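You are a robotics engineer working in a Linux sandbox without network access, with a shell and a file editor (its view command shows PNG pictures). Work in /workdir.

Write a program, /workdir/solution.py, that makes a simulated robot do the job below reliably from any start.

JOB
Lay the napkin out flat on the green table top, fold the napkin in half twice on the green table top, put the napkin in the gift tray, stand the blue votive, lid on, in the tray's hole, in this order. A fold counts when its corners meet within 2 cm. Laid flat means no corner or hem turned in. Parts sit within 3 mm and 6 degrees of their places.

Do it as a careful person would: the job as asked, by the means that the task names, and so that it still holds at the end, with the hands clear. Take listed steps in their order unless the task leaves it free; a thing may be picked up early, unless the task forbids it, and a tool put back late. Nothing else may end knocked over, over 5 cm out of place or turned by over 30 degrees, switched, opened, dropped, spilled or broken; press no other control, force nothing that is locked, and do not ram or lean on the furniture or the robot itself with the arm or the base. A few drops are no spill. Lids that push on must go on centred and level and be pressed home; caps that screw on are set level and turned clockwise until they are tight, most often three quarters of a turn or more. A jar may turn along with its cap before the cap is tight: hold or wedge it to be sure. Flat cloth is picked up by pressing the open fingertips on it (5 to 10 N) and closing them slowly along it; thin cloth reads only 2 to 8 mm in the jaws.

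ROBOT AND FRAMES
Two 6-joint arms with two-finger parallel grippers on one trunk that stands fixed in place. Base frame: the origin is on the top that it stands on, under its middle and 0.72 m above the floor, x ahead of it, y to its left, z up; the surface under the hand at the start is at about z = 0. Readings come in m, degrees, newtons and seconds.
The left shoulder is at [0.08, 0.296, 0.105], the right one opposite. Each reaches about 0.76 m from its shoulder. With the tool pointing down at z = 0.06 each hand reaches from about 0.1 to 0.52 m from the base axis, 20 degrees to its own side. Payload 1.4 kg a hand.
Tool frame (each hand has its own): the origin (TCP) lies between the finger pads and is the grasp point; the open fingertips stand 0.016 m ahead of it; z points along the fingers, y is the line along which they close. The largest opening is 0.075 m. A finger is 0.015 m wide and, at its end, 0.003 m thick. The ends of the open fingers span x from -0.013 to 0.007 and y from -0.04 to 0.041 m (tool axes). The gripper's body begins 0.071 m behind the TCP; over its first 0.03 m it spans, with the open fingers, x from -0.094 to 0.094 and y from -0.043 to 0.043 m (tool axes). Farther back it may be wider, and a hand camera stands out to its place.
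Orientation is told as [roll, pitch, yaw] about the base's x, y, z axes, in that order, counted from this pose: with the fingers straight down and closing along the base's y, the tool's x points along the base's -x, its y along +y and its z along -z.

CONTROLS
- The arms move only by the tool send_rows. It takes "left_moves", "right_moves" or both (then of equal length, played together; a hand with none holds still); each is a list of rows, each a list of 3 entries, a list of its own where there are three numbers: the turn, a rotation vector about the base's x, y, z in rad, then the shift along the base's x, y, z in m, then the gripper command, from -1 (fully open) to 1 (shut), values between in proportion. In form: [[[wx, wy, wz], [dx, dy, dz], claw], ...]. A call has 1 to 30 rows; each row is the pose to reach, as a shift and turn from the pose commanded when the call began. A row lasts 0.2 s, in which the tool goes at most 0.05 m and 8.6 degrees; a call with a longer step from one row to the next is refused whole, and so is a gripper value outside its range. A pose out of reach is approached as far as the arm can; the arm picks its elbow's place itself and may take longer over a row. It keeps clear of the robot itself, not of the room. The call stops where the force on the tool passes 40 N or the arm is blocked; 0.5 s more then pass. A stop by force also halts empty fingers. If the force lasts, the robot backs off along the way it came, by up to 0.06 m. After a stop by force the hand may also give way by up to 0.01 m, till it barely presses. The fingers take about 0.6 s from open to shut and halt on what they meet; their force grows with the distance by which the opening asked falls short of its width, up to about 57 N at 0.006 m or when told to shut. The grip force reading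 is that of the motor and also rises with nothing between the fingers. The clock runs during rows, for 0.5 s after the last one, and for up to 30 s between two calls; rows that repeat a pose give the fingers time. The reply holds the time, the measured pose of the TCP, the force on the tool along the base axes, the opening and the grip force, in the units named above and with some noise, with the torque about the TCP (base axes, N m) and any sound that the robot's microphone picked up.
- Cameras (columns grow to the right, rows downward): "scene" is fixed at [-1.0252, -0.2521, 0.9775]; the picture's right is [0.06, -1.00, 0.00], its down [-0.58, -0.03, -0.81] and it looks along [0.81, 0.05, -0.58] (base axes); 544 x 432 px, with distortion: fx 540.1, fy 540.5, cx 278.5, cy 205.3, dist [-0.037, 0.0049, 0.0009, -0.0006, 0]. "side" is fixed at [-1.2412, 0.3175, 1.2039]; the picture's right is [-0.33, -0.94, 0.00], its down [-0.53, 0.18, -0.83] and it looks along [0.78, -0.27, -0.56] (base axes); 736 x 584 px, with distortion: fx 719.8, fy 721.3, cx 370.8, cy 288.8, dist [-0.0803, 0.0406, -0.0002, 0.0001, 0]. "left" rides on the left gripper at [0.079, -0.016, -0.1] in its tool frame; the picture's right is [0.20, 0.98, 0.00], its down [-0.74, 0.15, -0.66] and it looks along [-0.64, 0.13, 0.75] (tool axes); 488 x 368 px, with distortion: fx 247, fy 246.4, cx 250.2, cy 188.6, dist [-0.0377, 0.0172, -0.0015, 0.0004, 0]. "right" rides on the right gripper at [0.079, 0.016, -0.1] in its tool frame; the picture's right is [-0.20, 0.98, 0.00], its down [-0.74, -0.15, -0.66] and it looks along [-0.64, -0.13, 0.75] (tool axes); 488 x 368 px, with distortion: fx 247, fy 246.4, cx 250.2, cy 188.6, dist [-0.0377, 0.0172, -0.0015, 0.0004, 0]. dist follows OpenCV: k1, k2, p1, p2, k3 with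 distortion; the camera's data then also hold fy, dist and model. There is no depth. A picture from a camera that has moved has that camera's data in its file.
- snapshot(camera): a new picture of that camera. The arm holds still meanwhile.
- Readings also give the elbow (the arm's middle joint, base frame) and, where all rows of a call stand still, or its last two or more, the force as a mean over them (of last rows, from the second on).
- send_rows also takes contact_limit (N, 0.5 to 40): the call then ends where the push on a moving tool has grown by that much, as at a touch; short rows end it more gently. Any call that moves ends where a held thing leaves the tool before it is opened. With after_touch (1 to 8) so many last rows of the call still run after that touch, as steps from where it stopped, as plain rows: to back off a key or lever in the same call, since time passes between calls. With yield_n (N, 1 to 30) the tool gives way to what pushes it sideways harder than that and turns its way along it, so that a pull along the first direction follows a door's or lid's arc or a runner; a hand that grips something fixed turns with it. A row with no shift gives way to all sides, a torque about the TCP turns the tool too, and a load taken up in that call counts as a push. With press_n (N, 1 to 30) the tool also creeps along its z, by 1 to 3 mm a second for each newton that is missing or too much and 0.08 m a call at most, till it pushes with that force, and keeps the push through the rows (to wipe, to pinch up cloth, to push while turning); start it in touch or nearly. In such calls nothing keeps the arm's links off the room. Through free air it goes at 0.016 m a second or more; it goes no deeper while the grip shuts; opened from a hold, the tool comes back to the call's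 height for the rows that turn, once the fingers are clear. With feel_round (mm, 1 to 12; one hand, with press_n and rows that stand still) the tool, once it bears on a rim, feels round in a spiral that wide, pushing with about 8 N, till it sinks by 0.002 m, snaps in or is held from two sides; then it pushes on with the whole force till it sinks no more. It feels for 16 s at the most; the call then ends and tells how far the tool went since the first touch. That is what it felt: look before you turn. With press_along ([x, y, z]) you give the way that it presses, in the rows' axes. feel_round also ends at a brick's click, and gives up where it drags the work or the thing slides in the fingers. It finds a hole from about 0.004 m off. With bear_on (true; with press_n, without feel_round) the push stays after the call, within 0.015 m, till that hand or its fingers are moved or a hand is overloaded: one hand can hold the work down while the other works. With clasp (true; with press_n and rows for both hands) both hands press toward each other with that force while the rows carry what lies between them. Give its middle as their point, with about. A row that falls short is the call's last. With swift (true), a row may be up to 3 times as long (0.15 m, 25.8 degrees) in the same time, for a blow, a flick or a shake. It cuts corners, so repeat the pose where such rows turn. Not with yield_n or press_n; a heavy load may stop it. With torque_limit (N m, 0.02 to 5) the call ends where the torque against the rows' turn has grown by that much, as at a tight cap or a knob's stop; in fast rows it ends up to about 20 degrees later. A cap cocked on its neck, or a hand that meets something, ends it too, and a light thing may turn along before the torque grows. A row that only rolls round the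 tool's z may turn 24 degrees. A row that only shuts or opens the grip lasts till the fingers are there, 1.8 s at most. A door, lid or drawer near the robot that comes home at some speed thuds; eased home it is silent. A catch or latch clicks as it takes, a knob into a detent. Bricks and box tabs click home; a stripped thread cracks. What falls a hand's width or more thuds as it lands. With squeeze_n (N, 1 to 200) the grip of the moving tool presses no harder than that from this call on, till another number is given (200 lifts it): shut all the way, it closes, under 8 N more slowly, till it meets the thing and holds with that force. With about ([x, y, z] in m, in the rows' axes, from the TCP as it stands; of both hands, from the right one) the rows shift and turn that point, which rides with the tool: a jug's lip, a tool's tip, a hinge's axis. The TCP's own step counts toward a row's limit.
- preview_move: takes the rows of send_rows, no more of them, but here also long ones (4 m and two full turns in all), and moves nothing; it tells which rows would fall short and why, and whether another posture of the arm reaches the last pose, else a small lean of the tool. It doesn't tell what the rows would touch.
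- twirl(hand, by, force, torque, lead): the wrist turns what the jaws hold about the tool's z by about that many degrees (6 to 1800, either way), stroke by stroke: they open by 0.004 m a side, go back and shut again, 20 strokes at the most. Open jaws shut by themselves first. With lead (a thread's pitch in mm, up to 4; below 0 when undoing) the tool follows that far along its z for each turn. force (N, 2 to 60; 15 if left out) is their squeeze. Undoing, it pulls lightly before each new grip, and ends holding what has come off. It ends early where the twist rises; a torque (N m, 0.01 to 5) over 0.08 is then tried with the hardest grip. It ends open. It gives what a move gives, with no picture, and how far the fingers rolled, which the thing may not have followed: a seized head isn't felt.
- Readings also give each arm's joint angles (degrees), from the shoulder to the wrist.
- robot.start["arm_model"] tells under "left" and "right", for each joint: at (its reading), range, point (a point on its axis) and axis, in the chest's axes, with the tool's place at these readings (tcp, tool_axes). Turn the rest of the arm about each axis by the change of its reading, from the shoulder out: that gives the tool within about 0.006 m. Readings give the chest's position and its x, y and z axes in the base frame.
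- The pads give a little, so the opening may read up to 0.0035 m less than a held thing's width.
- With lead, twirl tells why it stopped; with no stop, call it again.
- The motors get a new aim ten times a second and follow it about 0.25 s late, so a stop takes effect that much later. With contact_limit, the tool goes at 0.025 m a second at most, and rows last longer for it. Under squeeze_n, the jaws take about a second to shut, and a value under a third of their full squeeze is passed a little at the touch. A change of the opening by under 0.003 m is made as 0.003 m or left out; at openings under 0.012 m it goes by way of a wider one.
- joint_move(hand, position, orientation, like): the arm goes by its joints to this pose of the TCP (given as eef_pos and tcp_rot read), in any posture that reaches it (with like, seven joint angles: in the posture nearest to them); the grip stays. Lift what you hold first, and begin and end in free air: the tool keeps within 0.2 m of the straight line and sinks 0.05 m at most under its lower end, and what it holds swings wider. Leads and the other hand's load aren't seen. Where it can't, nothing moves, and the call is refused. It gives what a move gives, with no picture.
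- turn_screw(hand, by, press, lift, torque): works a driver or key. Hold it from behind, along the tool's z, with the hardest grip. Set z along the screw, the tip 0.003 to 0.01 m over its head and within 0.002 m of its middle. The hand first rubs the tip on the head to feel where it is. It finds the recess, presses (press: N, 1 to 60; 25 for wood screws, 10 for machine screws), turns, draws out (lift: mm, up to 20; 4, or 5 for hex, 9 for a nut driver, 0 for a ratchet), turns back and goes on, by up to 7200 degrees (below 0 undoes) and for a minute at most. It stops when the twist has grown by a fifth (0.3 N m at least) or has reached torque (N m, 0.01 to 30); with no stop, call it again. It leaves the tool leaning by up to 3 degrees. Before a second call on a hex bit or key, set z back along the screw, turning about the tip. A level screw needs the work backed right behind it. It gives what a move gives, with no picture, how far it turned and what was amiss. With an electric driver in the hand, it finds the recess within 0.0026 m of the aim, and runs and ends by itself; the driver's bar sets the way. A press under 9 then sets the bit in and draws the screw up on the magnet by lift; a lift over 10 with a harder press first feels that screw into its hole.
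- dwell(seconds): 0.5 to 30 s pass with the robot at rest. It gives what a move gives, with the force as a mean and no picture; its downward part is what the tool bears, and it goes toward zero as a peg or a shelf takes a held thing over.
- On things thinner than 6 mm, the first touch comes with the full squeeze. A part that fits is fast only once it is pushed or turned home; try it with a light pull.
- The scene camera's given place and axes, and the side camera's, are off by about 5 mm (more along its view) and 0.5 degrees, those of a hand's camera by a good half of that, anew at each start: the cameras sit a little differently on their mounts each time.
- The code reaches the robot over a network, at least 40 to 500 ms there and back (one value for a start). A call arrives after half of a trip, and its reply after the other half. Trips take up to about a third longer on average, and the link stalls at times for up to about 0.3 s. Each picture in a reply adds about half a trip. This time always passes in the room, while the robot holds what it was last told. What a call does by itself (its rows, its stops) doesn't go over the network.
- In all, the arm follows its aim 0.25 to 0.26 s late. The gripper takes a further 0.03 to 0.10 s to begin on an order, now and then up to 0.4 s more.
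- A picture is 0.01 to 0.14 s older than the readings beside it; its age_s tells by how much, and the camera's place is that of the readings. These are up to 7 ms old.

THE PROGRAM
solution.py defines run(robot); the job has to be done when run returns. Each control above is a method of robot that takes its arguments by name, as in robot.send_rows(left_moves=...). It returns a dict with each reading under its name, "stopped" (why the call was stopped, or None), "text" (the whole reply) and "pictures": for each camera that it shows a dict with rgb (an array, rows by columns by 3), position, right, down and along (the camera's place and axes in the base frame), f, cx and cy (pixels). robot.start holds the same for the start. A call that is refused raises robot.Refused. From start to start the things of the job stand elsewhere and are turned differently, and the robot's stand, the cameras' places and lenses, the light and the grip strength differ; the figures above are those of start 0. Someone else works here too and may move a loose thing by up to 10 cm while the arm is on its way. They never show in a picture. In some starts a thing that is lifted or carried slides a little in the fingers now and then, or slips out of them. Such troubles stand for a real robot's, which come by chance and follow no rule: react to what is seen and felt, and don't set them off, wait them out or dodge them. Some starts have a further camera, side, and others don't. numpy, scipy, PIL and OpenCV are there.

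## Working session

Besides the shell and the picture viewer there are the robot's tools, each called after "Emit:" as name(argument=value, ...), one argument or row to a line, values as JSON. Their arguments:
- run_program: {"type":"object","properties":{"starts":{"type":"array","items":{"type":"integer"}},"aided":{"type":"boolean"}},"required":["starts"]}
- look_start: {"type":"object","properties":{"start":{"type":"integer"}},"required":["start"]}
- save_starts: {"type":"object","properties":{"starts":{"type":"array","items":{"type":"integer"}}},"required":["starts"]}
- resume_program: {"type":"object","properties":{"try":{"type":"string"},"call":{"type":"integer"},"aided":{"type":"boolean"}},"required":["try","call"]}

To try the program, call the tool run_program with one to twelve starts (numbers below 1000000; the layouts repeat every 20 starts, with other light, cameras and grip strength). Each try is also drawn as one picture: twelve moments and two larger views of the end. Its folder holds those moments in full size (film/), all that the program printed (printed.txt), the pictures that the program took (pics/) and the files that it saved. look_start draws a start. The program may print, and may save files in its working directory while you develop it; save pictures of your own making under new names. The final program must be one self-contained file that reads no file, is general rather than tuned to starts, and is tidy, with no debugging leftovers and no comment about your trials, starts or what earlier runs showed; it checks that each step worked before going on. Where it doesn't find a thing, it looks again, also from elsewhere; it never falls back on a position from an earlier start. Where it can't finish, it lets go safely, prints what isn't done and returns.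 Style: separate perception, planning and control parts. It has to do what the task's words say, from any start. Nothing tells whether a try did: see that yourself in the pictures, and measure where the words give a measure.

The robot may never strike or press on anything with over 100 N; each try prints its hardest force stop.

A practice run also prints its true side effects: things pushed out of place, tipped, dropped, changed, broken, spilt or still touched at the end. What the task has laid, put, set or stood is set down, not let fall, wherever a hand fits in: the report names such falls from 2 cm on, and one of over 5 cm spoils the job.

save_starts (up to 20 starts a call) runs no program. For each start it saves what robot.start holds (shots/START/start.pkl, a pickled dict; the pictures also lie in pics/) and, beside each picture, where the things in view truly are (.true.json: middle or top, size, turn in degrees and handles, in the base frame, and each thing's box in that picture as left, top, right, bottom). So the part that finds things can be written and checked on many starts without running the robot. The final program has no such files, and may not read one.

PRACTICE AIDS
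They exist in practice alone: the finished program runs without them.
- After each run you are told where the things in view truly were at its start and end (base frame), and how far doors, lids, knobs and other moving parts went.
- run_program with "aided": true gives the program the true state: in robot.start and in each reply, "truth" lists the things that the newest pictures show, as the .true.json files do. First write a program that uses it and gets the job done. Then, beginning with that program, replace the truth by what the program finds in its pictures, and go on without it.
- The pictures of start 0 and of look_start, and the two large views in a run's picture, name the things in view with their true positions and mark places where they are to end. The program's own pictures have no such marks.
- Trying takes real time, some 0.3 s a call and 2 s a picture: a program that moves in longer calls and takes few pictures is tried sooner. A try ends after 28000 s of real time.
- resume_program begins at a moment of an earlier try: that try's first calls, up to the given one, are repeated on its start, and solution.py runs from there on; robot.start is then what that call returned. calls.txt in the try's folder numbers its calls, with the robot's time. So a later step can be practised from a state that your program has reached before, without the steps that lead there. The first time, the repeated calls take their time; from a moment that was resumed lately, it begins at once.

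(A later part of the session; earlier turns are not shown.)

```bash
cd /workdir; cat src/i_cloth.py src/j_grip.py
```

```text
SIDE, LAYER = 0.312, 0.0022              # the napkin, and how thick a layer of it lies
STRIPE_PERIOD, STRIPE_WIDTH = 0.039, 0.0097


@functools.lru_cache(maxsize=2)
def level_grid(x, y, reach_x, reach_y, z, cell):
    steps = [np.arange(middle - reach, middle + reach - cell / 2, cell) for middle, reach in ((x, reach_x), (y, reach_y))]
    return np.dstack(np.meshgrid(*steps, [z])).astype(np.float32)


class TopView:
    """A picture laid onto a level plane, one cell a millimetre; x runs along the columns."""

    CELL = 0.001

    def __init__(self, view, centre, reach, z=0.001):
        self.view, self.z = view, z
        self.origin = np.asarray(centre[:2], float) - reach
        self.points = level_grid(*centre[:2], *np.broadcast_to(reach, 2), z, self.CELL)
        bands = np.array_split(self.points, 8)        # to spare memory
        self.pixels = np.concatenate([view.project(band).astype(np.float32) for band in bands])
        self.seen = view.shows(self.pixels)
        self.red = self.layer(view.colours.red)

    def layer(self, image):
        return cv2.remap(image, self.pixels, None, cv2.INTER_LINEAR)

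    def at(self, layer, xy):
        return sample_at(layer.astype(np.float32, copy=False), (np.asarray(xy) - self.origin) / self.CELL)

    def outline(self, mask):
        """The mask's outer contours, anticlockwise, with points a millimetre apart."""
        loops = []
        for contour in cv2.findContours(mask.astype(np.uint8), cv2.RETR_EXTERNAL, cv2.CHAIN_APPROX_NONE)[0]:
            if len(contour) > 40:
                points = ndimage.gaussian_filter1d(contour[::-1, 0] * self.CELL + self.origin, 1.2, axis=0, mode="wrap")
                arc = np.r_[0, np.cumsum(np.linalg.norm(np.diff(points, axis=0), axis=1))]
                even = np.arange(0, arc[-1], self.CELL)
                loops.append(np.c_[np.interp(even, arc, points[:, 0]), np.interp(even, arc, points[:, 1])])
        return loops


class Corner:
    """A pointed place of the cloth's outline. `sides` are the directions of its two edges, the
    cloth lying to the left of the first; `score` tells how much it looks like a corner of the napkin."""

    def __init__(self, point, sides, score, hem=None, hemmed_side=None, eye=None):
        self.point, self.sides, self.score = point, sides, score
        self.hem, self.hemmed_side = hem, hemmed_side     # white hem or not; the side that the stripes run along
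        self.eye = eye

    @property
    def inward(self):
        return unit(self.sides.sum(0))


class Flaw:
    """A corner that should reach to `vertex`, while the cloth begins only `depth` from there."""

    def __init__(self, vertex, inward, depth):
        self.vertex, self.inward, self.depth = vertex, inward, depth


class ClothView(TopView):
    """The napkin in one picture."""

    def __init__(self, view, centre, reach, open_table, z=0.001):
        super().__init__(view, centre, reach, z)
        self.seen &= open_table(self.points, view.place)
        self._mend_clipping()
        orange = (self.layer(view.colours.orange.astype(np.float32)) > 0.5) & self.seen
        orange = cv2.morphologyEx(orange.astype(np.uint8), cv2.MORPH_OPEN, np.ones((3, 3), np.uint8))
        near = cv2.distanceTransform(1 - orange, cv2.DIST_L2, 3) < 0.016 / self.CELL
        self.cloth = ndimage.binary_opening((self.red > 0.135) & near & self.seen, iterations=2)
        self.table = self.seen & (self.red < 0.135)
        self.area = self.cloth.sum() * self.CELL ** 2

    def _mend_clipping(self):
        """Where the picture clips, white stripes lose their hue, and glare on the table looks like them."""
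        level = self.layer(self.view.colours.brightest)
        disc = cv2.getStructuringElement(cv2.MORPH_ELLIPSE, (17, 17))
        glare = cv2.morphologyEx(((level > 226) & (self.red < 0.3)).astype(np.uint8), cv2.MORPH_OPEN, disc)
        glare = ndimage.binary_dilation(glare, iterations=6) & (self.red < 0.3)
        self.red = np.where(glare, 0.0, np.maximum(self.red, 0.25 * np.clip((level - 226) / 20, 0, 1))).astype(np.float32)

    def grain(self):
        """The stripes' direction, as complex numbers with four times its angle, so that along and across are alike."""
        slope = sum(ndimage.gaussian_filter(self.red, 1.5, order) * part for order, part in (((0, 1), 1), ((1, 0), 1j)))
        return slope ** 4 / (np.abs(slope) ** 2 + 1e-12) * ndimage.binary_erosion(self.cloth, iterations=6)

    def stripe_start(self, point, way):
        """Where a white stripe begins, going that way, if one does so close to the point; else the point."""
        steps = np.arange(-0.02, 0.03, 0.0005)
        band = point + steps[:, None, None] * way + np.linspace(-0.008, 0.008, 5)[:, None] * left_of(way)
        shown = self.at(self.cloth, band) + 1e-6
        red = np.average(self.at(self.red, band), axis=1, weights=shown)
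        stripe, offsets = np.convolve(red, np.full(20, 0.05), "valid"), steps[:-19]
        start = int(np.argmin(np.where(np.abs(offsets) < 0.012, stripe, np.inf)))
        plain = shown.max(1)[start - 6:start + 26].min() > 0.5 and stripe[start] < min(stripe[start - 1], stripe[start + 1], np.median(red) - 0.2)
        return point + offsets[start] * way if plain else point

    def edge_line(self, points):
        """A point and the direction of the line through a piece of outline, and how far the piece strays from it."""
        along = unit(points[-1] - points[0])
        outward, steps = np.array([along[1], -along[0]]), np.arange(-0.005, 0.0041, 0.0005)
        points = points + half_way(self.at(self.red, points[:, None] + steps[:, None] * outward), steps)[:, None] * outward
        middle = points.mean(0)
        direction = np.linalg.svd(points - middle, full_matrices=False)[2][0]
        direction *= np.sign(direction @ along)
        return middle, direction, float(np.std((points - middle) @ left_of(direction)))

    def corners(self):
        found = []
        for loop in self.outline(self.cloth):
            ahead, behind = np.roll(loop, -11, 0) - loop, np.roll(loop, 11, 0) - loop
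            angle = (np.arctan2(behind[:, 1], behind[:, 0]) - np.arctan2(ahead[:, 1], ahead[:, 0])) % (2 * np.pi)
            for i in np.nonzero((angle == ndimage.minimum_filter1d(angle, 21, mode="wrap")) & (angle < np.radians(135)))[0]:
                around = np.roll(loop, 30 - i, 0)[:61]
                outside = loop[i] + 0.006 * np.array([heading(a) for a in np.linspace(0, 6.28, 12)])
                if len(around) == 61 and self.at(self.seen, outside).min() > 0.5:
                    found.append(self._judge(around))
        return sorted(found, key=lambda c: -c.score)

    def _judge(self, around):
        """The corner at the middle of 61 points of outline."""
        (a, first, stray_a), (b, second, stray_b) = self.edge_line(around[35:50]), self.edge_line(around[11:26])
        sides, apex = np.array([first, -second]), around[30]
        angle = (bearing(sides[1]) - bearing(sides[0])) % (2 * np.pi)
        point = apex
        if np.radians(50) < angle < np.radians(140):
            point = crossing(a, first, b, second)
        blunt = max((apex - point) @ unit(sides.sum(0)) - 0.003, 0.0)
        if blunt > 0.003:
            point = apex
        steps = np.arange(0.003, 0.046, 0.0015)
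        u, v = np.meshgrid(steps, steps, indexing="ij")
        patch = point + u[..., None] * sides[0] + v[..., None] * sides[1]
        red = self.at(self.red, patch)
        whiteness = np.clip((np.percentile(red, 75) * 0.93 - red) / 0.36, 0, 1)
        weight = np.exp(-(u * u + v * v) / (2 * 0.02 ** 2)) * self.at(self.seen, patch)
        missing = np.average(red < 0.135, weights=weight + 1e-9)
        fits = []
        for hemmed_side, depth in enumerate((v, u)):
            for hem in (True, False):
                phase = wrap((depth if hem else -depth) - STRIPE_WIDTH / 2, STRIPE_PERIOD)
                phase = np.where(hem | (depth > STRIPE_WIDTH), phase, 1.0)
                white = np.clip((STRIPE_WIDTH / 2 - np.abs(phase)) / 0.004 + 0.5, 0, 1)
                fits.append((np.average(np.abs(white - whiteness), weights=weight + 1e-9), hem, hemmed_side))
        misfit, hem, hemmed_side = min(fits)
        faults = np.array([(angle - np.pi / 2) / np.radians(14), blunt / 0.002, max(stray_a, stray_b) / 0.0009,
                           misfit / 0.2, missing / 0.2])
        corner = Corner(point, sides, float(1 / (1 + 0.25 * faults @ faults) ** 2), hem, hemmed_side, self.view.place)
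        corner.faults = faults
        return corner


class ClothMap:
    """The napkin as several pictures show it together."""

    def __init__(self, centre, reach, open_table):
        self.centre, self.reach, self.open_table = centre, reach, open_table
        self.views = []

    def add(self, view):
        latest = ClothView(view, self.centre, self.reach, self.open_table)
        self.views.append(latest)
        self.table = np.any([v.table for v in self.views], axis=0)
        self.cloth = np.any([v.cloth for v in self.views], axis=0) & ~self.table
        if self.cloth.any():
            self.cloth &= largest_part(ndimage.binary_dilation(self.cloth, iterations=25))
        self.points = latest.points[self.cloth].astype(float)
        self.area = self.cloth.sum() * latest.CELL ** 2

    def unseen_rim(self):
        """Points next to the cloth that no picture has shown yet."""
        grid = self.views[0]
        rim = ndimage.binary_dilation(self.cloth, iterations=10) & ~np.any([v.seen for v in self.views], axis=0)
        points = grid.points[rim]
        return points[self.open_table(points, np.array([0.2, 0.0, 1.0]))]

    def corners(self):
        """All pictures' corners, best first, each only once."""
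        kept = []
        for corner in sorted((c for v in self.views for c in v.corners()), key=lambda c: -c.score):
            if all(np.linalg.norm(corner.point - k.point) > 0.014 for k in kept):
                kept.append(corner)
        return kept

    @property
    def squarish(self):
        return self.area > 0.68 * SIDE ** 2 and self.rectangle()[1] > 0.78

    def square_corners(self):
        """The four corners of a napkin that lies nearly open, judged also by how well they fill out its quadrangle."""
        box, points, seen, found = self.quadrangle(), self.points[:, :2], self.corners(), []
        for i, vertex in enumerate(box):
            sides = np.array([unit(box[(i + 1) % 4] - vertex), unit(box[i - 1] - vertex)])
            depth = (points - vertex) @ unit(sides.sum(0))
            tip = points[depth < depth.min() + 0.002].mean(0)
            fill = 1 / (1 + (max(depth.min(), 0.0) / 0.012) ** 2)
            near = [c for c in seen if np.linalg.norm(c.point - tip) < 0.014 or c.score > 0.5 and np.linalg.norm(c.point - vertex) < 0.07]
            if near and near[0].score > 0.5:
                found.append(near[0])
            else:
                found.append(Corner(tip, sides, fill * (0.5 + 0.6 * (near[0].score if near else 0.0))))
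        return found

    def edge_likeness(self, start, end):
        """From 0 to 1: whether the cloth lies to the left of that line, with its stripes along or across it."""
        along = unit(end - start)
        share, depth = ((self.views[0].points[..., :2] - start) @ direction for direction in (along, left_of(along)))
        band = self.cloth & (depth > 0.0) & (depth < 0.05) & (share > 0.0) & (share < np.linalg.norm(end - start))
        grain = np.concatenate([view.grain()[band] for view in self.views])
        square = np.real(grain.sum() * np.exp(-4j * bearing(along))) / (np.abs(grain).sum() + 1e-9)
        return np.interp(square, [-0.5, 0.3], [0.4, 1.0]) * np.mean(depth[self.cloth] > -0.02) ** 1.5

    def edge_from(self, corner, side):
        """The outline from a corner on, along one of its sides, for as long as it leads away from it."""
        loops = self.views[0].outline(self.cloth)
        if not loops:
            return np.zeros((0, 2))
        loop = min(loops, key=lambda points: np.linalg.norm(points - corner.point, axis=1).min())[::1 - 2 * side]
        points = np.roll(loop, -np.argmin(np.linalg.norm(loop - corner.point, axis=1)), 0)[:340]
        distance = np.linalg.norm(points - corner.point, axis=1)
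        astray = np.nonzero((np.maximum.accumulate(distance) > distance + 0.006)
                            | (distance < 0.8 * np.arange(len(points)) * TopView.CELL - 0.012))[0]
        return points[:astray[0]] if len(astray) else points

    def has_moved(self, view):
        """Whether a new picture shows bare table well inside the cloth's outline, which is vague for a heap."""
        tolerance = 0.008 if self.rectangle()[1] > 0.88 else 0.024
        inside = cv2.distanceTransform(self.cloth.astype(np.uint8), cv2.DIST_L2, 3) > tolerance / TopView.CELL
        seen = ClothView(view, self.centre, self.reach, self.open_table)
        steep = np.linalg.norm(seen.points - view.place, axis=-1) < 1.7 * view.place[2]
        return np.sum(inside & steep & seen.table) > 300

    def rectangle(self):
        """The smallest rectangle round the cloth: its corners, anticlockwise, and the share that the cloth fills."""
        box = cv2.boxPoints(cv2.minAreaRect(self.points[:, :2].astype(np.float32) * 1000)).astype(float) / 1000
        box = box[np.argsort([bearing(p - box.mean(0)) for p in box])]
        return box, self.area / np.prod(np.linalg.norm(box[1:3] - box[:2], axis=1) + TopView.CELL)

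    def side_points(self, start, end):
        """Points of the outline near that side of the rectangle as the pictures show them, and how much each is to be trusted."""
        outward, depths = -left_of(unit(end - start)), np.arange(-0.004, 0.04, 0.001)
        thickness, steps = LAYER * min(SIDE ** 2 / self.area, 4), np.arange(-0.005, 0.0041, 0.0005)
        points, weights = [], []
        for station, view in itertools.product(np.linspace(start, end, 36)[3:-3], self.views):
            inside = view.at(self.cloth, station - depths[:, None] * outward) > 0.5
            line = station + (np.arange(0.012, -0.008, -0.001) - depths[np.argmax(inside)])[:, None] * outward
            cloth = view.at(view.cloth, line) > 0.5
            if inside.any() and cloth.any() and not cloth[0] and view.at(view.seen, line[3:]).min() > 0.5:
                edge = line[np.argmax(cloth)]
                slant = (edge - view.view.place[:2]) @ outward / view.view.place[2]
                shift = half_way(view.at(view.red, edge + steps[:, None] * outward)[None], steps)[0]
                points.append(edge + (shift - thickness * max(slant, 0.0)) * outward)
                weights.append(1 / (1 + (slant / 0.25) ** 2) ** 2)
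        return np.array(points), np.array(weights)

    def side_line(self, start, end):
        """A point and the direction of the line along the outline near that side of the rectangle."""
        along, (points, weights) = unit(end - start), self.side_points(start, end)
        if len(points) < 8:
            return start, along
        run, depth, misses = (points - start) @ along, (points - start) @ left_of(along), 0.0
        for _ in range(6):
            slope, offset = np.polyfit(run, depth, 1, w=np.sqrt(weights / np.hypot(misses, 0.001)))
            misses = depth - slope * run - offset
        return start + offset * left_of(along), unit(along + slope * left_of(along))

    def quadrangle(self):
        """Where the lines along the cloth's four sides meet: near right, far right, far left, near left."""
        box = self.rectangle()[0]
        lines = [self.side_line(start, end) for start, end in zip(box, np.roll(box, -1, 0))]
        return np.array([crossing(*lines[i - 1], *lines[i]) for i in range(4)])

    def flaws(self):
        """For a napkin that lies nearly open: the corners that are not out and flat, the worst first."""
        box, corners, found = self.quadrangle(), self.corners(), []
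        for i, vertex in enumerate(box):
            inward = unit(unit(box[(i + 1) % 4] - vertex) + unit(box[i - 1] - vertex))
            depths = np.arange(-0.02, 0.08, 0.001)
            lines = vertex + depths[:, None, None] * inward + np.linspace(-0.004, 0.004, 3)[:, None] * left_of(inward)
            depth = depths[np.argmax(self.views[0].at(self.cloth, lines).max(1) > 0.5)]
            score = max((c.score for c in corners if np.linalg.norm(c.point - vertex) < 0.02), default=0.0)
            if score < 0.3:
                found.append(Flaw(vertex, inward, depth))
        return sorted(found, key=lambda flaw: -flaw.depth)

    def stripe_way(self):
        """The direction from the whitest hem into the cloth. Going that way, a white stripe starts at the napkin's middle."""
        box, hems = self.quadrangle(), []
        for start, end in zip(box, np.roll(box, -1, 0)):
            inward = left_of(unit(end - start))
            band = np.linspace(start, end, 60)[6:-6, None] + np.arange(0.002, 0.009, 0.001)[:, None] * inward
            reds = np.concatenate([view.at(view.red, band)[view.at(view.cloth, band) > 0.5] for view in self.views])
            hems.append((reds.mean() if len(reds) else np.inf, inward))
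        return min(hems, key=lambda hem: hem[0])[1]

    def lies_neat(self, folds):
        """Whether the outline is that of the napkin lying flat with all its corners out, or with so many true folds."""
        size = SIDE * np.array([(1, 1), (0.5, 1), (0.5, 0.5)][folds])
        if not 0.953 < self.area / size.prod() < 1.25:
            return False
        box = self.quadrangle()
        sides = np.linalg.norm(box - np.roll(box, -1, 0), axis=1).reshape(2, 2)
        if np.abs(sides - size).max() > (0.021, 0.018, 0.02)[folds]:
            return False
        corners = [c.point for c in self.corners() if c.score > 0.15]
        return folds > 0 or len(corners) >= 4 and cdist(box, corners).min(1).max() < 0.016
YAWS = np.radians(np.arange(0, 360, 15))


class Pinch:
    """How a hand pinches up cloth: it comes down at `place` and shifts by `gather` while it shuts.
    It may be aimed at a `corner` of the cloth, or at the start of a white stripe, going in the direction `stripes`."""

    def __init__(self, place, axes, opening, gather=(0.0, 0.0), corner=None, stripes=None):
        self.place, self.axes, self.opening = np.array(place[:2]), axes, opening
        self.gather, self.corner, self.stripes = np.array(gather), corner, stripes

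    def bolder(self):
        """The same pinch, wider and farther into the cloth."""
        return Pinch(self.place + 0.005 * unit(self.gather), self.axes, self.opening + 0.007, self.gather)


class Hold:
    """A place to pinch the cloth: the point where two edges meet, and the direction half way between them.
    The cloth will be pulled taut from there along `line`; `care` tells how much it matters to close along that."""

    OPENING = 0.038

    def __init__(self, point, inward, line, care=0.0, margin=0.014, corner=None):
        self.point, self.inward, self.line = np.array(point[:2]), inward, line
        self.care, self.margin, self.corner = care, margin, corner
        self.normals = np.array([heading(inward - np.pi / 4), heading(inward + np.pi / 4)])

    @classmethod
    def at_corner(cls, corner, side):
        return cls(corner.point, bearing(corner.inward), bearing(corner.sides[side]), 2.5, 0.009, corner)

    def moved(self, point, angle):
        return Hold(point, self.inward + angle, self.line + angle, 0.0, self.margin)

    def gather(self, yaw):
        """How the hand moves while it shuts, so that neither finger pulls at the rest of the cloth."""
        closing = np.stack([-np.sin(yaw), np.cos(yaw)], -1)
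        return self.OPENING / 2 * np.abs(closing @ self.normals.T) @ self.normals

    def open_place(self, yaw):
        return self.point + self.margin * self.normals.sum(0) + self.gather(yaw)

    def pinch(self, axes, share=0.5):
        """The hand makes only that share of the move, as more of it tilts the soft wrist."""
        yaw = yaw_of(axes)
        return Pinch(self.open_place(yaw), axes, self.OPENING, share * self.gather(yaw), self.corner)


class Across:
    """A place to pinch the cloth with the outer finger on `point` and the other one from there along `line`, or nearly so."""

    care = 9.0

    def __init__(self, point, line, opening):
        self.point, self.line, self.opening = point, line, opening

    def gather(self, yaw):
        closing = np.stack([-np.sin(yaw), np.cos(yaw)], -1)
        return self.opening / 2 * closing * np.sign(closing @ heading(self.line))[..., None]

    def open_place(self, yaw):
        return self.point + self.gather(yaw)

    def pinch(self, axes, share=0.5):
        yaw = yaw_of(axes)
        return Pinch(self.open_place(yaw), axes, self.opening, share * self.gather(yaw))


class Grips:
    """The postures in which a hand has both fingertips on the table at a hold, cheapest first."""

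    LEANS = np.radians([0, 8, -8, 16, -16, 24, -24, 31, -31, 38, -38, 45, -45])

    def __init__(self, arm, hold):
        self.yaws = YAWS + hold.line
        index, leans = (x.ravel() for x in np.meshgrid(np.arange(len(YAWS)), self.LEANS))
        axes = turn(self.yaws[index, None] * UP) @ TOOL_DOWN @ turn(leans[:, None] * [0.0, 1.0, 0.0])
        places = hold.open_place(self.yaws[index])
        q, reached = arm.reach(np.c_[places, np.full(len(index), 0.004)], axes)
        clearance = arm.clearance(q, None)
        costs = (leans / np.radians(28)) ** 2 + hold.care * np.cos(YAWS[index]) ** 2
        costs += 0.3 * (q[:, 5] / np.radians(100)) ** 4 + 40 * np.maximum(0.01 - clearance, 0)
        for back, least in ((0.0, arm.OFF_FOOT - 0.005), (0.06, arm.OFF_FOOT + 0.005)):
            reached &= np.linalg.norm(places - back * axes[:, :2, 2] - arm.chain.foot, axis=1) > least
        order = [i for i in np.argsort(costs) if reached[i] and clearance[i] > 0.001]
        self.q, self.axes, self.index, self.costs = q[order], axes[order], index[order], costs[order]


def paired_grips(arms, grips):
    """For each two yaws (left, right): the least cost of grips that leave room between the arms, and these grips."""
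    left, right, count = grips["left"], grips["right"], len(YAWS)
    costs, choice = np.full((count, count), np.inf), np.zeros((count, count, 2), int)
    if len(left.q) and len(right.q):
        radii, a, b = arms["left"].chain.ball_radius, arms["left"].balls(left.q), arms["right"].balls(right.q)
        apart = cdist(a.reshape(-1, 3), b.reshape(-1, 3)).reshape(len(a), len(radii), len(b), len(radii))
        room = (apart - radii[:, None, None] - radii).min((1, 3)) - Arm.NEIGHBOUR_MARGIN - 0.02
        total = np.where(room > 0, left.costs[:, None] + right.costs + 15 * np.maximum(0.02 - room, 0), np.inf)
        i, j = np.unravel_index(np.argsort(-total, axis=None), total.shape)
        costs[left.index[i], right.index[j]], choice[left.index[i], right.index[j]] = total[i, j], np.c_[i, j]
    return costs, choice


class Carry:
    """Pinches that take the cloth at `holds` and lay it down at `goals`, each hand turning with it.
    `cost` is infinite if there are none."""

    TWIST_COST = 0.4        # for a hand that turns one step more or less than the cloth

    def __init__(self, arms, holds, goals):
        self.turns = {h: goals[h].line - holds[h].line for h in HANDS}
        take, lay = ({h: Grips(arms[h], places[h]) for h in HANDS} for places in (holds, goals))
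        (take_costs, take_choice), (lay_costs, lay_choice) = paired_grips(arms, take), paired_grips(arms, lay)
        for axis, hand in enumerate(HANDS):
            start, end = arms[hand].facing(holds[hand].point), arms[hand].facing(goals[hand].point)
            wound_up = np.abs(wrap(take[hand].yaws - start) + self.turns[hand] + start - end) > np.radians(170)
            np.moveaxis(take_costs, axis, 0)[wound_up] = np.inf
        twists = list(itertools.product((0, -1, 1, -2, 2), repeat=2))
        totals = np.array([take_costs + np.roll(lay_costs, np.negative(t), (0, 1)) + self.TWIST_COST * np.dot(t, t)
                           for t in twists])
        twist, *first = np.unravel_index(np.argmin(totals), totals.shape)
        self.cost = float(totals.min())
        if np.isfinite(self.cost):
            last = (np.array(first) + twists[twist]) % len(YAWS)
            self.take = {h: holds[h].pinch(take[h].axes[i]) for h, i in zip(HANDS, take_choice[tuple(first)])}
            self.lay = {h: goals[h].pinch(lay[h].axes[i], 1.0) for h, i in zip(HANDS, lay_choice[tuple(last)])}
```

```bash
cd /workdir; cat src/k_flatplan.py src/k_foldplan.py
```

```text
class Lay:
    """A way to lay the cloth down: the held edge runs along y through `point`, with that share of it on the first
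    hold's side, and the rest trails from it away from the robot (`trail` 1) or toward it (-1)."""

    def __init__(self, point, share, trail, worth=1.0):
        self.point, self.share, self.trail, self.worth = np.array(point), share, trail, worth
        self.line, self.hands = -trail * np.pi / 2, HANDS[::trail]

    def places(self, width):
        return [self.point + (s - self.share) * width * heading(self.line) for s in (0, 1)]


NEAR_LAY, FAR_LAY = Lay([0.064, 0.0], 0.5, 1), Lay([0.34, 0.0], 0.5, -1, 0.6)       # between the mast and the sill
HEAP_LAY = Lay([0.315, 0.0], 0.5, -1, 0.6)
CORNER_LAYS = Lay([0.064, 0.138], 0, 1), Lay([0.064, -0.138], 1, 1)       # the side at the held corner stays in reach


class Spread:
    """Two holds on one edge, the cloth lying to the left of the way from the first to the second. They are at most
    `widest` apart on the cloth, and `whole` if they are surely the edge's ends. `promise` tells what spreading them will do."""

    def __init__(self, holds, widest, promise, lays, whole=False):
        self.holds, self.widest, self.promise, self.lays, self.whole = holds, widest, promise, lays, whole
        self.carry = self.lay = None

    def plan(self, arms):
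        """Chooses how to lay the cloth down and how to hold it; returns the worth of that."""
        line, best = bearing(self.holds[1].point - self.holds[0].point), 0.0
        for lay in self.lays:
            swing = wrap(lay.line - line)
            if abs(swing) < np.radians(115) and lay.worth > best:
                goals = [hold.moved(place, swing + wrap(line + back - hold.line))
                         for hold, place, back in zip(self.holds, lay.places(self.widest), (0.0, np.pi))]
                carry = Carry(arms, dict(zip(lay.hands, self.holds)), dict(zip(lay.hands, goals)))
                worth = lay.worth / (1 + 0.02 * carry.cost + (carry.cost / 10) ** 3)
                if worth > best:
                    best, self.carry, self.lay = worth, carry, lay
        return self.promise * best

    def region(self):
        """Points all over where the cloth will lie."""
        first, second = self.lay.places(min(self.widest, SIDE) + 0.04)
        return np.array([at_height(first + (second - first) * a + [self.lay.trail * SIDE * b, 0.0], 0.0)
                         for a in np.linspace(0, 1, 5) for b in np.linspace(0, 1, 5) if a in (0, 1) or b in (0, 0.5, 1)])


class Hang:
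    """The way of the two hands that hold a spread, from their `aims` on the table up and down again."""

    FARTHEST = 0.38        # hanging cloth stays in front of the sill
    SWEEP = 0.018          # the hands land moving toward each other, so that the corners beside them trail outward

    def __init__(self, spread, arms, aims):
        self.arms, self.carry, self.trail = arms, spread.carry, np.array([spread.lay.trail, 0.0])
        self.points, self.yaws = {h: aims[h][0] for h in HANDS}, {h: yaw_of(aims[h][1]) for h in HANDS}
        left, right = (self.carry.lay[h].place + self.carry.lay[h].gather for h in HANDS)
        self.taken, self.laid, self.end = (self.points["left"] - self.points["right"])[:2], left - right, (left + right) / 2
        self.widest = np.linalg.norm(self.laid) + 0.028
        self.gap = min(np.linalg.norm(self.taken), self.widest)
        self.top = 0.31 if spread.whole else 0.33       # a corner may hang lower than a side is long
        self.over = np.array([0.21, self.end[1]])

    def stage(self, centre, z, gap=None, done=1.0):
        """The hands that share of the way through their turn; one that would be too far swings round the other."""
        gap = gap or self.gap
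        across = gap * heading(bearing(self.taken) + done * wrap(bearing(self.laid) - bearing(self.taken)))
        places = {h: centre + SIGN[h] * across / 2 for h in HANDS}
        near, far = sorted(HANDS, key=lambda h: places[h][0])
        places[near][0] = np.clip(places[near][0], 0.07, self.FARTHEST)
        ahead = min(abs(across[0]), self.FARTHEST - places[near][0])
        places[far] = places[near] + [ahead, SIGN[far] * np.sign(across[1]) * np.sqrt(gap ** 2 - ahead ** 2)]
        back = wrap(bearing(places["left"] - places["right"]) - bearing(across))
        return {h: Move.easy(self.arms[h], at_height(places[h], z), self.yaws[h] + done * self.carry.turns[h] + back) for h in HANDS}

    def lift(self):
        middle = (self.points["left"] + self.points["right"])[:2] / 2
        return [{h: Move(self.points[h] + UP * 0.04) for h in HANDS}, self.stage((2 * middle + self.over) / 3, 0.15, done=0.35),
                self.stage((middle + 2 * self.over) / 3, 0.24, done=0.7), self.stage(self.over, self.top)]

    def stretched(self):
        return self.stage(self.over, self.top, self.widest)

    def shake(self):
        return [self.stage(self.over + [x, 0.0], self.top + z) for x, z in [(0.04, 0.02), (-0.04, 0.0)] * 3]

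    def ready(self):
        return self.stage(np.array([0.228 if self.trail[0] > 0 else 0.07, self.end[1]]), self.top)

    def lay(self):
        """Stages and speeds. Toward the wall the hem is tossed out under the sill, so that it is drawn back taut."""
        if self.trail[0] > 0:
            way = [(0.36, self.top, 0.34), (0.36, self.top - 0.005, 0.17), (0.355, 0.09 + self.top / 2, 0.4)]
        else:
            way = [(0.036, self.top - 0.025, 0.1), (0.08, self.top - 0.06, 0.17)]
        way.append((self.end[0] + 0.044 * self.trail[0], 0.035, 0.17))
        stages = [(self.stage(np.array([x, self.end[1]]), z), speed) for x, z, speed in way]
        for run, z, sweep in ((0.02, 0.022, 0.0), (0.004, 0.012, 0.55 * self.SWEEP), (0.0, 0.008, self.SWEEP)):
            centre, half = self.end + run * self.trail, (self.gap / 2 - sweep) * unit(self.laid)
            stages.append(({h: Move(tip_over(centre + SIGN[h] * half, z, p.axes), p.axes) for h, p in self.carry.lay.items()}, 0.17))
        return stages

    def releases(self):
        """The pinches to undo at the end, which also takes back the sweep."""
        return {h: Pinch(p.place, p.axes, p.opening, p.gather - 0.75 * SIGN[h] * self.SWEEP * unit(self.laid))
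                for h, p in self.carry.lay.items()}


def hold_at_end(napkin, point, line):
    """A hold where the outline comes to an end, be that a corner or not."""
    points = napkin.points[:, :2]
    return Hold(point, bearing(points[np.linalg.norm(points - point, axis=1) < 0.05].mean(0) - point), line, care=1.0)


def outermost(napkin, direction, line):
    """A hold at the end of the cloth that lies farthest in that direction."""
    return hold_at_end(napkin, napkin.points[np.argmax(napkin.points[:, :2] @ heading(direction)), :2], line)


def corner_spreads(napkin, corners):
    """Spreads by two corners that may be neighbours: they lay the napkin out."""
    for a, b in itertools.permutations(corners, 2):
        apart, line = np.linalg.norm(b.point - a.point), bearing(b.point - a.point)
        holds = Hold.at_corner(a, 0), Hold.at_corner(b, 1)
        askew = max(abs(wrap(holds[0].line - line)), abs(wrap(holds[1].line - line - np.pi)))
        if not 0.22 < apart < SIDE + 0.02 or askew > np.radians(55):
            continue
        off = np.linalg.norm(napkin.edge_from(a, 0) - b.point, axis=1)
        length = max(np.argmin(off) * TopView.CELL, apart) if off.min(initial=1.0) < 0.01 else max(apart, SIDE - 0.03)
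        agree = napkin.squarish or (a.hemmed_side, b.hemmed_side) == ((0, 1) if a.hem == b.hem else (1, 0))
        promise = (a.score * b.score) ** 0.33 * np.interp(SIDE - length, [0.0, 0.035, 0.09], [1.7, 1.1, 0.6])
        promise *= (1.0 if agree else 0.7) * napkin.edge_likeness(a.point, b.point) / (1 + 0.3 * askew)
        yield Spread(holds, SIDE, promise, [NEAR_LAY, FAR_LAY], agree and length > SIDE - 0.03)


def edge_spreads(napkin, corners):
    """Spreads by a corner and the far end of one of its edges: they bare the edge on its other side."""
    for corner, side in itertools.product(corners, (0, 1)):
        edge, sense = napkin.edge_from(corner, side), 1 - 2 * side
        end = max(edge, key=lambda point: point @ heading(bearing(corner.sides[side]) + 0.1 * sense), default=corner.point)
        apart, line = np.linalg.norm(end - corner.point), bearing(end - corner.point)
        bend = sense * wrap(line - bearing(corner.sides[side]))
        if apart > 0.21 and np.radians(-20) < bend < np.radians(36):
            holds = Hold.at_corner(corner, side), hold_at_end(napkin, end, line + np.pi)
            promise = corner.score ** 0.6 * np.interp(apart, [0.21, 0.28], [0.6, 0.9]) * (1 - (bend / np.radians(55)) ** 2)
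            promise *= napkin.edge_likeness(*(corner.point, end)[::sense]) * (0.6 if napkin.squarish else 1.0)
            yield Spread(holds[::sense], SIDE + 0.005, promise, [CORNER_LAYS[side], FAR_LAY])


def blind_spreads(napkin):
    """Spreads by the two ends of a heap: a corner then hangs lowest, and comes to lie open toward the robot."""
    for line in np.radians([90, 70, 110, 50, 130, 30, 150]):
        holds = outermost(napkin, line + np.pi, line), outermost(napkin, line, line + np.pi)
        apart = np.linalg.norm(holds[1].point - holds[0].point)
        if apart > 0.19:
            promise = (0.4 + 0.5 * min(apart, SIDE)) * np.interp(napkin.area / SIDE ** 2, [0.4, 0.7], [1.0, 0.5])
            yield Spread(holds, SIDE + 0.05, promise, [HEAP_LAY])


def best_spread(napkin, arms, tried):
    """The most promising spread that the arms can make, or None. The pairs of points in `tried` have been of little use."""
    heaped = napkin.area < 0.31 * SIDE ** 2
    corners = [c for c in (napkin.square_corners() if napkin.squarish else napkin.corners()) if c.score > (0.9 if heaped else 0.15)][:6]
    spreads = [*corner_spreads(napkin, corners), *edge_spreads(napkin, corners), *blind_spreads(napkin)]
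    for spread in spreads:
        points = [hold.point for hold in spread.holds]
        spread.promise *= 0.6 ** sum(cdist(points, pair).min(1).max() < 0.05 for pair in tried)
    best, best_worth = None, 0.08
    for spread in sorted(spreads, key=lambda s: -s.promise):
        if spread.promise > best_worth:
            worth = spread.plan(arms)
            if worth > best_worth:
                best, best_worth = spread, worth
    return best


def best_streak(napkin, arms, tried, directions=YAWS[::3]):
    """The hand and the pinch for picking the cloth up by its end in one of the directions, or None."""
    options = []
    for direction, (hand, arm) in itertools.product(directions, arms.items()):
        hold = outermost(napkin, direction, direction + np.pi)
        grips = Grips(arm, hold)
        if len(grips.q):
            stale = sum(cdist([hold.point], pair).min() < 0.05 for pair in tried)
            outlying = np.linalg.norm(hold.point - napkin.points[:, :2].mean(0))
            options.append((0.2 * grips.costs[0] + stale - 5 * outlying, hand, hold.pinch(grips.axes[0])))
    return min(options, key=lambda option: option[0])[1:] if options else None


class Comb:
    """Opens a corner that is turned in. A hand pinches the cloth behind the flap and lifts it, so that the flap springs
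    down, and draws the flap's tip over the table. Then the outer finger wipes over it, and both draw the corner back out."""

    OPENING, LIFT, SWEEP = 0.034, 0.028, 0.025

    def __init__(self, flaw, arms):
        self.flaw, self.cost = flaw, np.inf
        self.ear = flaw.depth + np.clip(flaw.depth + 0.004, 0.016, 0.034)        # from the corner to the outer finger
        outer = flaw.vertex + self.ear * flaw.inward
        for hand, arm in arms.items():
            hold = Across(outer, bearing(flaw.inward), self.OPENING)
            grips = Grips(arm, hold)
            if len(grips.q) and grips.costs[0] < self.cost:
                self.cost, self.hand, self.pinch = grips.costs[0], hand, hold.pinch(grips.axes[0])
        if np.isfinite(self.cost):
            self.inward = at_height(unit(self.pinch.gather), 0.0)

    def sweep(self, start):
        """From where the hand has shut."""
        return [Move(start - 0.008 * self.inward + UP * self.LIFT), Move(start + self.SWEEP * self.inward + UP * 0.002)]

    def wipe(self, start):
        """From where the sweep has ended."""
        wipe = min(self.ear - 0.005, FULL_OPENING - self.OPENING)
        undone = start + self.OPENING / 2 * self.inward
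        wiped = undone - wipe / 2 * self.inward
        return [Move(undone, opening=self.OPENING), Move(wiped, opening=self.OPENING + wipe),
                Move(wiped - (self.SWEEP + 0.75 * self.OPENING + 0.003) * self.inward)]
class Abreast:
    """Both hands on a line through `centre`, the left one ahead in the direction `line`, each closing across it.
    They lean `apart` (left, right), and `tilt` (left, right) makes the fingers point to the right of the line.
    With their cameras turned `inward`, hands that differ in tilt can be close together without leaning apart."""

    def __init__(self, centre, line, z, apart=0.0, tilt=0.0, inward=False):
        self.centre, self.line, self.z, self.inward = np.array(centre), line, z, inward
        self.apart, self.tilt = (dict(zip(HANDS, np.radians(np.broadcast_to(x, 2)))) for x in (apart, tilt))

    def axes(self, hand):
        along = at_height(heading(self.line), 0.0)
        yaw = self.line - np.pi * ((hand == "left") != self.inward)
        return turn(-self.tilt[hand] * along) @ turn(SIGN[hand] * self.apart[hand] * np.cross(UP, along)) @ tool_axes(yaw)

    def move(self, hand, gap):
        return Move(at_height(self.centre + SIGN[hand] * gap / 2 * heading(self.line), self.z), self.axes(hand))


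class Fold:
    """A fold made from the middle: both hands pinch the cloth on the line of the fold and lift it till its two halves
    hang side by side (`lift`), then draw it down onto the table (`lay`). The half on the trailing side ends on top."""

    FLICK = (0.02, 0.172), (0.144, 0.168), (0.214, 0.168), (0.123, 0.082), (0.06, 0.035), (0.022, 0.026), (0.0, 0.013)
    FLICK_SPEEDS = [0.69] * 4 + [0.15] * 2

    def __init__(self, places, openings, stripes, apart, stretch, inward=False):
        self.centre, self.line = (places["left"] + places["right"]) / 2, bearing(places["left"] - places["right"])
        self.gap, self.inward = np.linalg.norm(places["left"] - places["right"]) + stretch + 0.001, inward
        stand = Abreast(self.centre, self.line, 0.0, apart, 0.0, inward)
        stripes = stripes if abs(stripes @ heading(self.line)) < 0.5 else None
        self.pinches = {h: Pinch(places[h], stand.axes(h), opening, SIGN[h] * stretch * heading(self.line), stripes=stripes)
                        for h, opening in zip(HANDS, openings)}
        self.lift, self.lay, self.trail = [], [], 0.0

    def landing(self, end, trail, apart, tilts):
        """The stages from where the cloth hangs free to where the fold lies at `end`. The halves' ends curl outward when
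        they leave the table and would land turned under, so a flick swings them out along `trail` as they come down."""
        self.trail = trail
        return [Abreast(end + run * heading(trail), trail + np.pi / 2, z, lean, tilt, self.inward)
                for (run, z), lean, tilt in zip(self.FLICK, apart, tilts)]

    def region(self):
        """Points all over where the folded napkin will lie."""
        end, half = self.lay[-1], (self.gap / 2 + 0.03) * heading(self.lay[-1].line)
        return np.array([at_height(end.centre + share * half + run * heading(self.trail), 0.0)
                         for share in np.linspace(-1, 1, 5) for run in (-0.02, 0.07, 0.16)])


def first_fold(napkin, wider):
    """For the flat napkin, with pinches that much wider than the least. The strip is laid with its open side away from the robot."""
    corners, places = napkin.quadrangle(), {}
    for hand, near, far in (("right", *corners[:2]), ("left", *corners[:1:-1])):
        hidden = SIDE - np.linalg.norm(near - far)       # in ripples; the larger ones lie in the near half
        places[hand] = far + unit(near - far) * (SIDE / 2 - 0.1 * hidden - 0.4 * min(hidden, 0.007))
    across = unit(places["left"] - places["right"])
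    fold = Fold({h: places[h] - SIGN[h] * 0.018 * across for h in HANDS}, [0.032 + wider] * 2, napkin.stripe_way(), 7, 0.007)
    top, *fold.lay = fold.landing(np.array([0.138, 0.0]), 0.0, (14, 14, 14, 12, 9, 7, 4), (10, 25, 38, 18, 5, 3, -2))
    fold.lift = [Abreast(fold.centre, fold.line, z, apart, tilt) for z, apart, tilt in ((0.1, 10, 0), (0.172, 14, 12))] + [top]
    return fold


def second_fold(napkin, wider):
    """For the strip. The right hand takes its open side, and the fold is laid toward the right."""
    corners = napkin.quadrangle()
    along = unit(corners[3] - corners[0])       # the first fold's own line, which is to come to lie on itself
    middle, across = corners.mean(0), left_of(along)
    near, far = (crossing(middle, across, a, b - a) for a, b in (corners[::3], corners[1:3]))
    fold = Fold({"right": far + 0.025 * across, "left": near - 0.016 * across}, (0.032 + wider, 0.052 + wider),
                napkin.stripe_way(), (0, -4), 0.0, inward=True)
    top, *fold.lay = fold.landing(np.array([0.19, -0.1]), np.radians(87), [0] * 7,
                                  [(-5, 34)] * 3 + [(-3, 37)] * 2 + [(0, 40), (0, 42)])
    fold.lift = [Abreast(fold.centre, fold.line, z, (0, -2), tilt, True) for z, tilt in ((0.09, (-3, 37)), (0.17, (-7, 33)))] + [top]
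    return fold


class Delivery:
    """The folded napkin's way into the tray. One hand draws it by the side that faces the tray, low enough for the
    rest to trail: first by pressing on it (`slide`), till the wrist can keep its turn all the way, then in a pinch."""

    OPENING, INSET, OFF_MIDDLE = 0.06, 0.014, 0.012

    def __init__(self, arm, corners, tray):
        self.arm = arm
        middles = (corners + np.roll(corners, -1, 0)) / 2
        side = int(np.argmax(middles @ (tray.place[:2] - corners.mean(0))))
        along = unit(corners[(side + 1) % 4] - corners[side])
        ahead, away = -left_of(along), along * np.sign(along[0])
        self.yaw, self.start = bearing(ahead), middles[side] - self.INSET * ahead
        gather = away * self.OPENING / 2
        self.pinch = Pinch(self.start + self.OFF_MIDDLE * away - gather, tool_axes(self.yaw), self.OPENING, gather)
        self.slide = None
        if abs(wrap(self.yaw - arm.facing(self.pinch.place))) > np.radians(112):
            way = self._way(tray)
            self.slide = Pinch(self.start, tool_axes(self.yaw + np.pi), self.OPENING)
            self.slide_end = Move(at_height(arm.chain.foot + [0.19, 0.0] - 0.025 * way, 0.0), tool_axes(bearing(-way)))

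    def _way(self, tray):
        """The direction in which the napkin goes into the tray."""
        return tray.axes[:2, 0] * np.sign(tray.axes[:2, 0] @ heading(self.yaw))

    def _move(self, xy, z, way):
        outreach = np.linalg.norm(xy - self.arm.chain.foot)
        return Move(at_height(xy, z), tool_axes(bearing(way), way * 2.4 * max(outreach - 0.4, 0.0)))

    def _end(self, tray):
        way = self._way(tray)
        return tray.at(BED_MIDDLE)[:2] + 0.066 * way + self.OFF_MIDDLE * left_of(way) * np.sign(left_of(way)[0]), way

    def approach(self, tray):
        """Along the table to just before the tray."""
        end, way = self._end(tray)
        first = self.pinch.place + self.pinch.gather + 0.025 * heading(self.yaw)
        return [self._move(first, 0.03, heading(self.yaw)), self._move(end - 0.36 * way + [0.02, 0.0], 0.05, way)]

    def entry(self, tray):
        """Over the rim and down into the compartment."""
        end, way = self._end(tray)
        return [self._move(end - run * way, z, way) for run, z in ((0.278, 0.08), (0.118, 0.08), (0.038, 0.045), (0.0, 0.016))]
```

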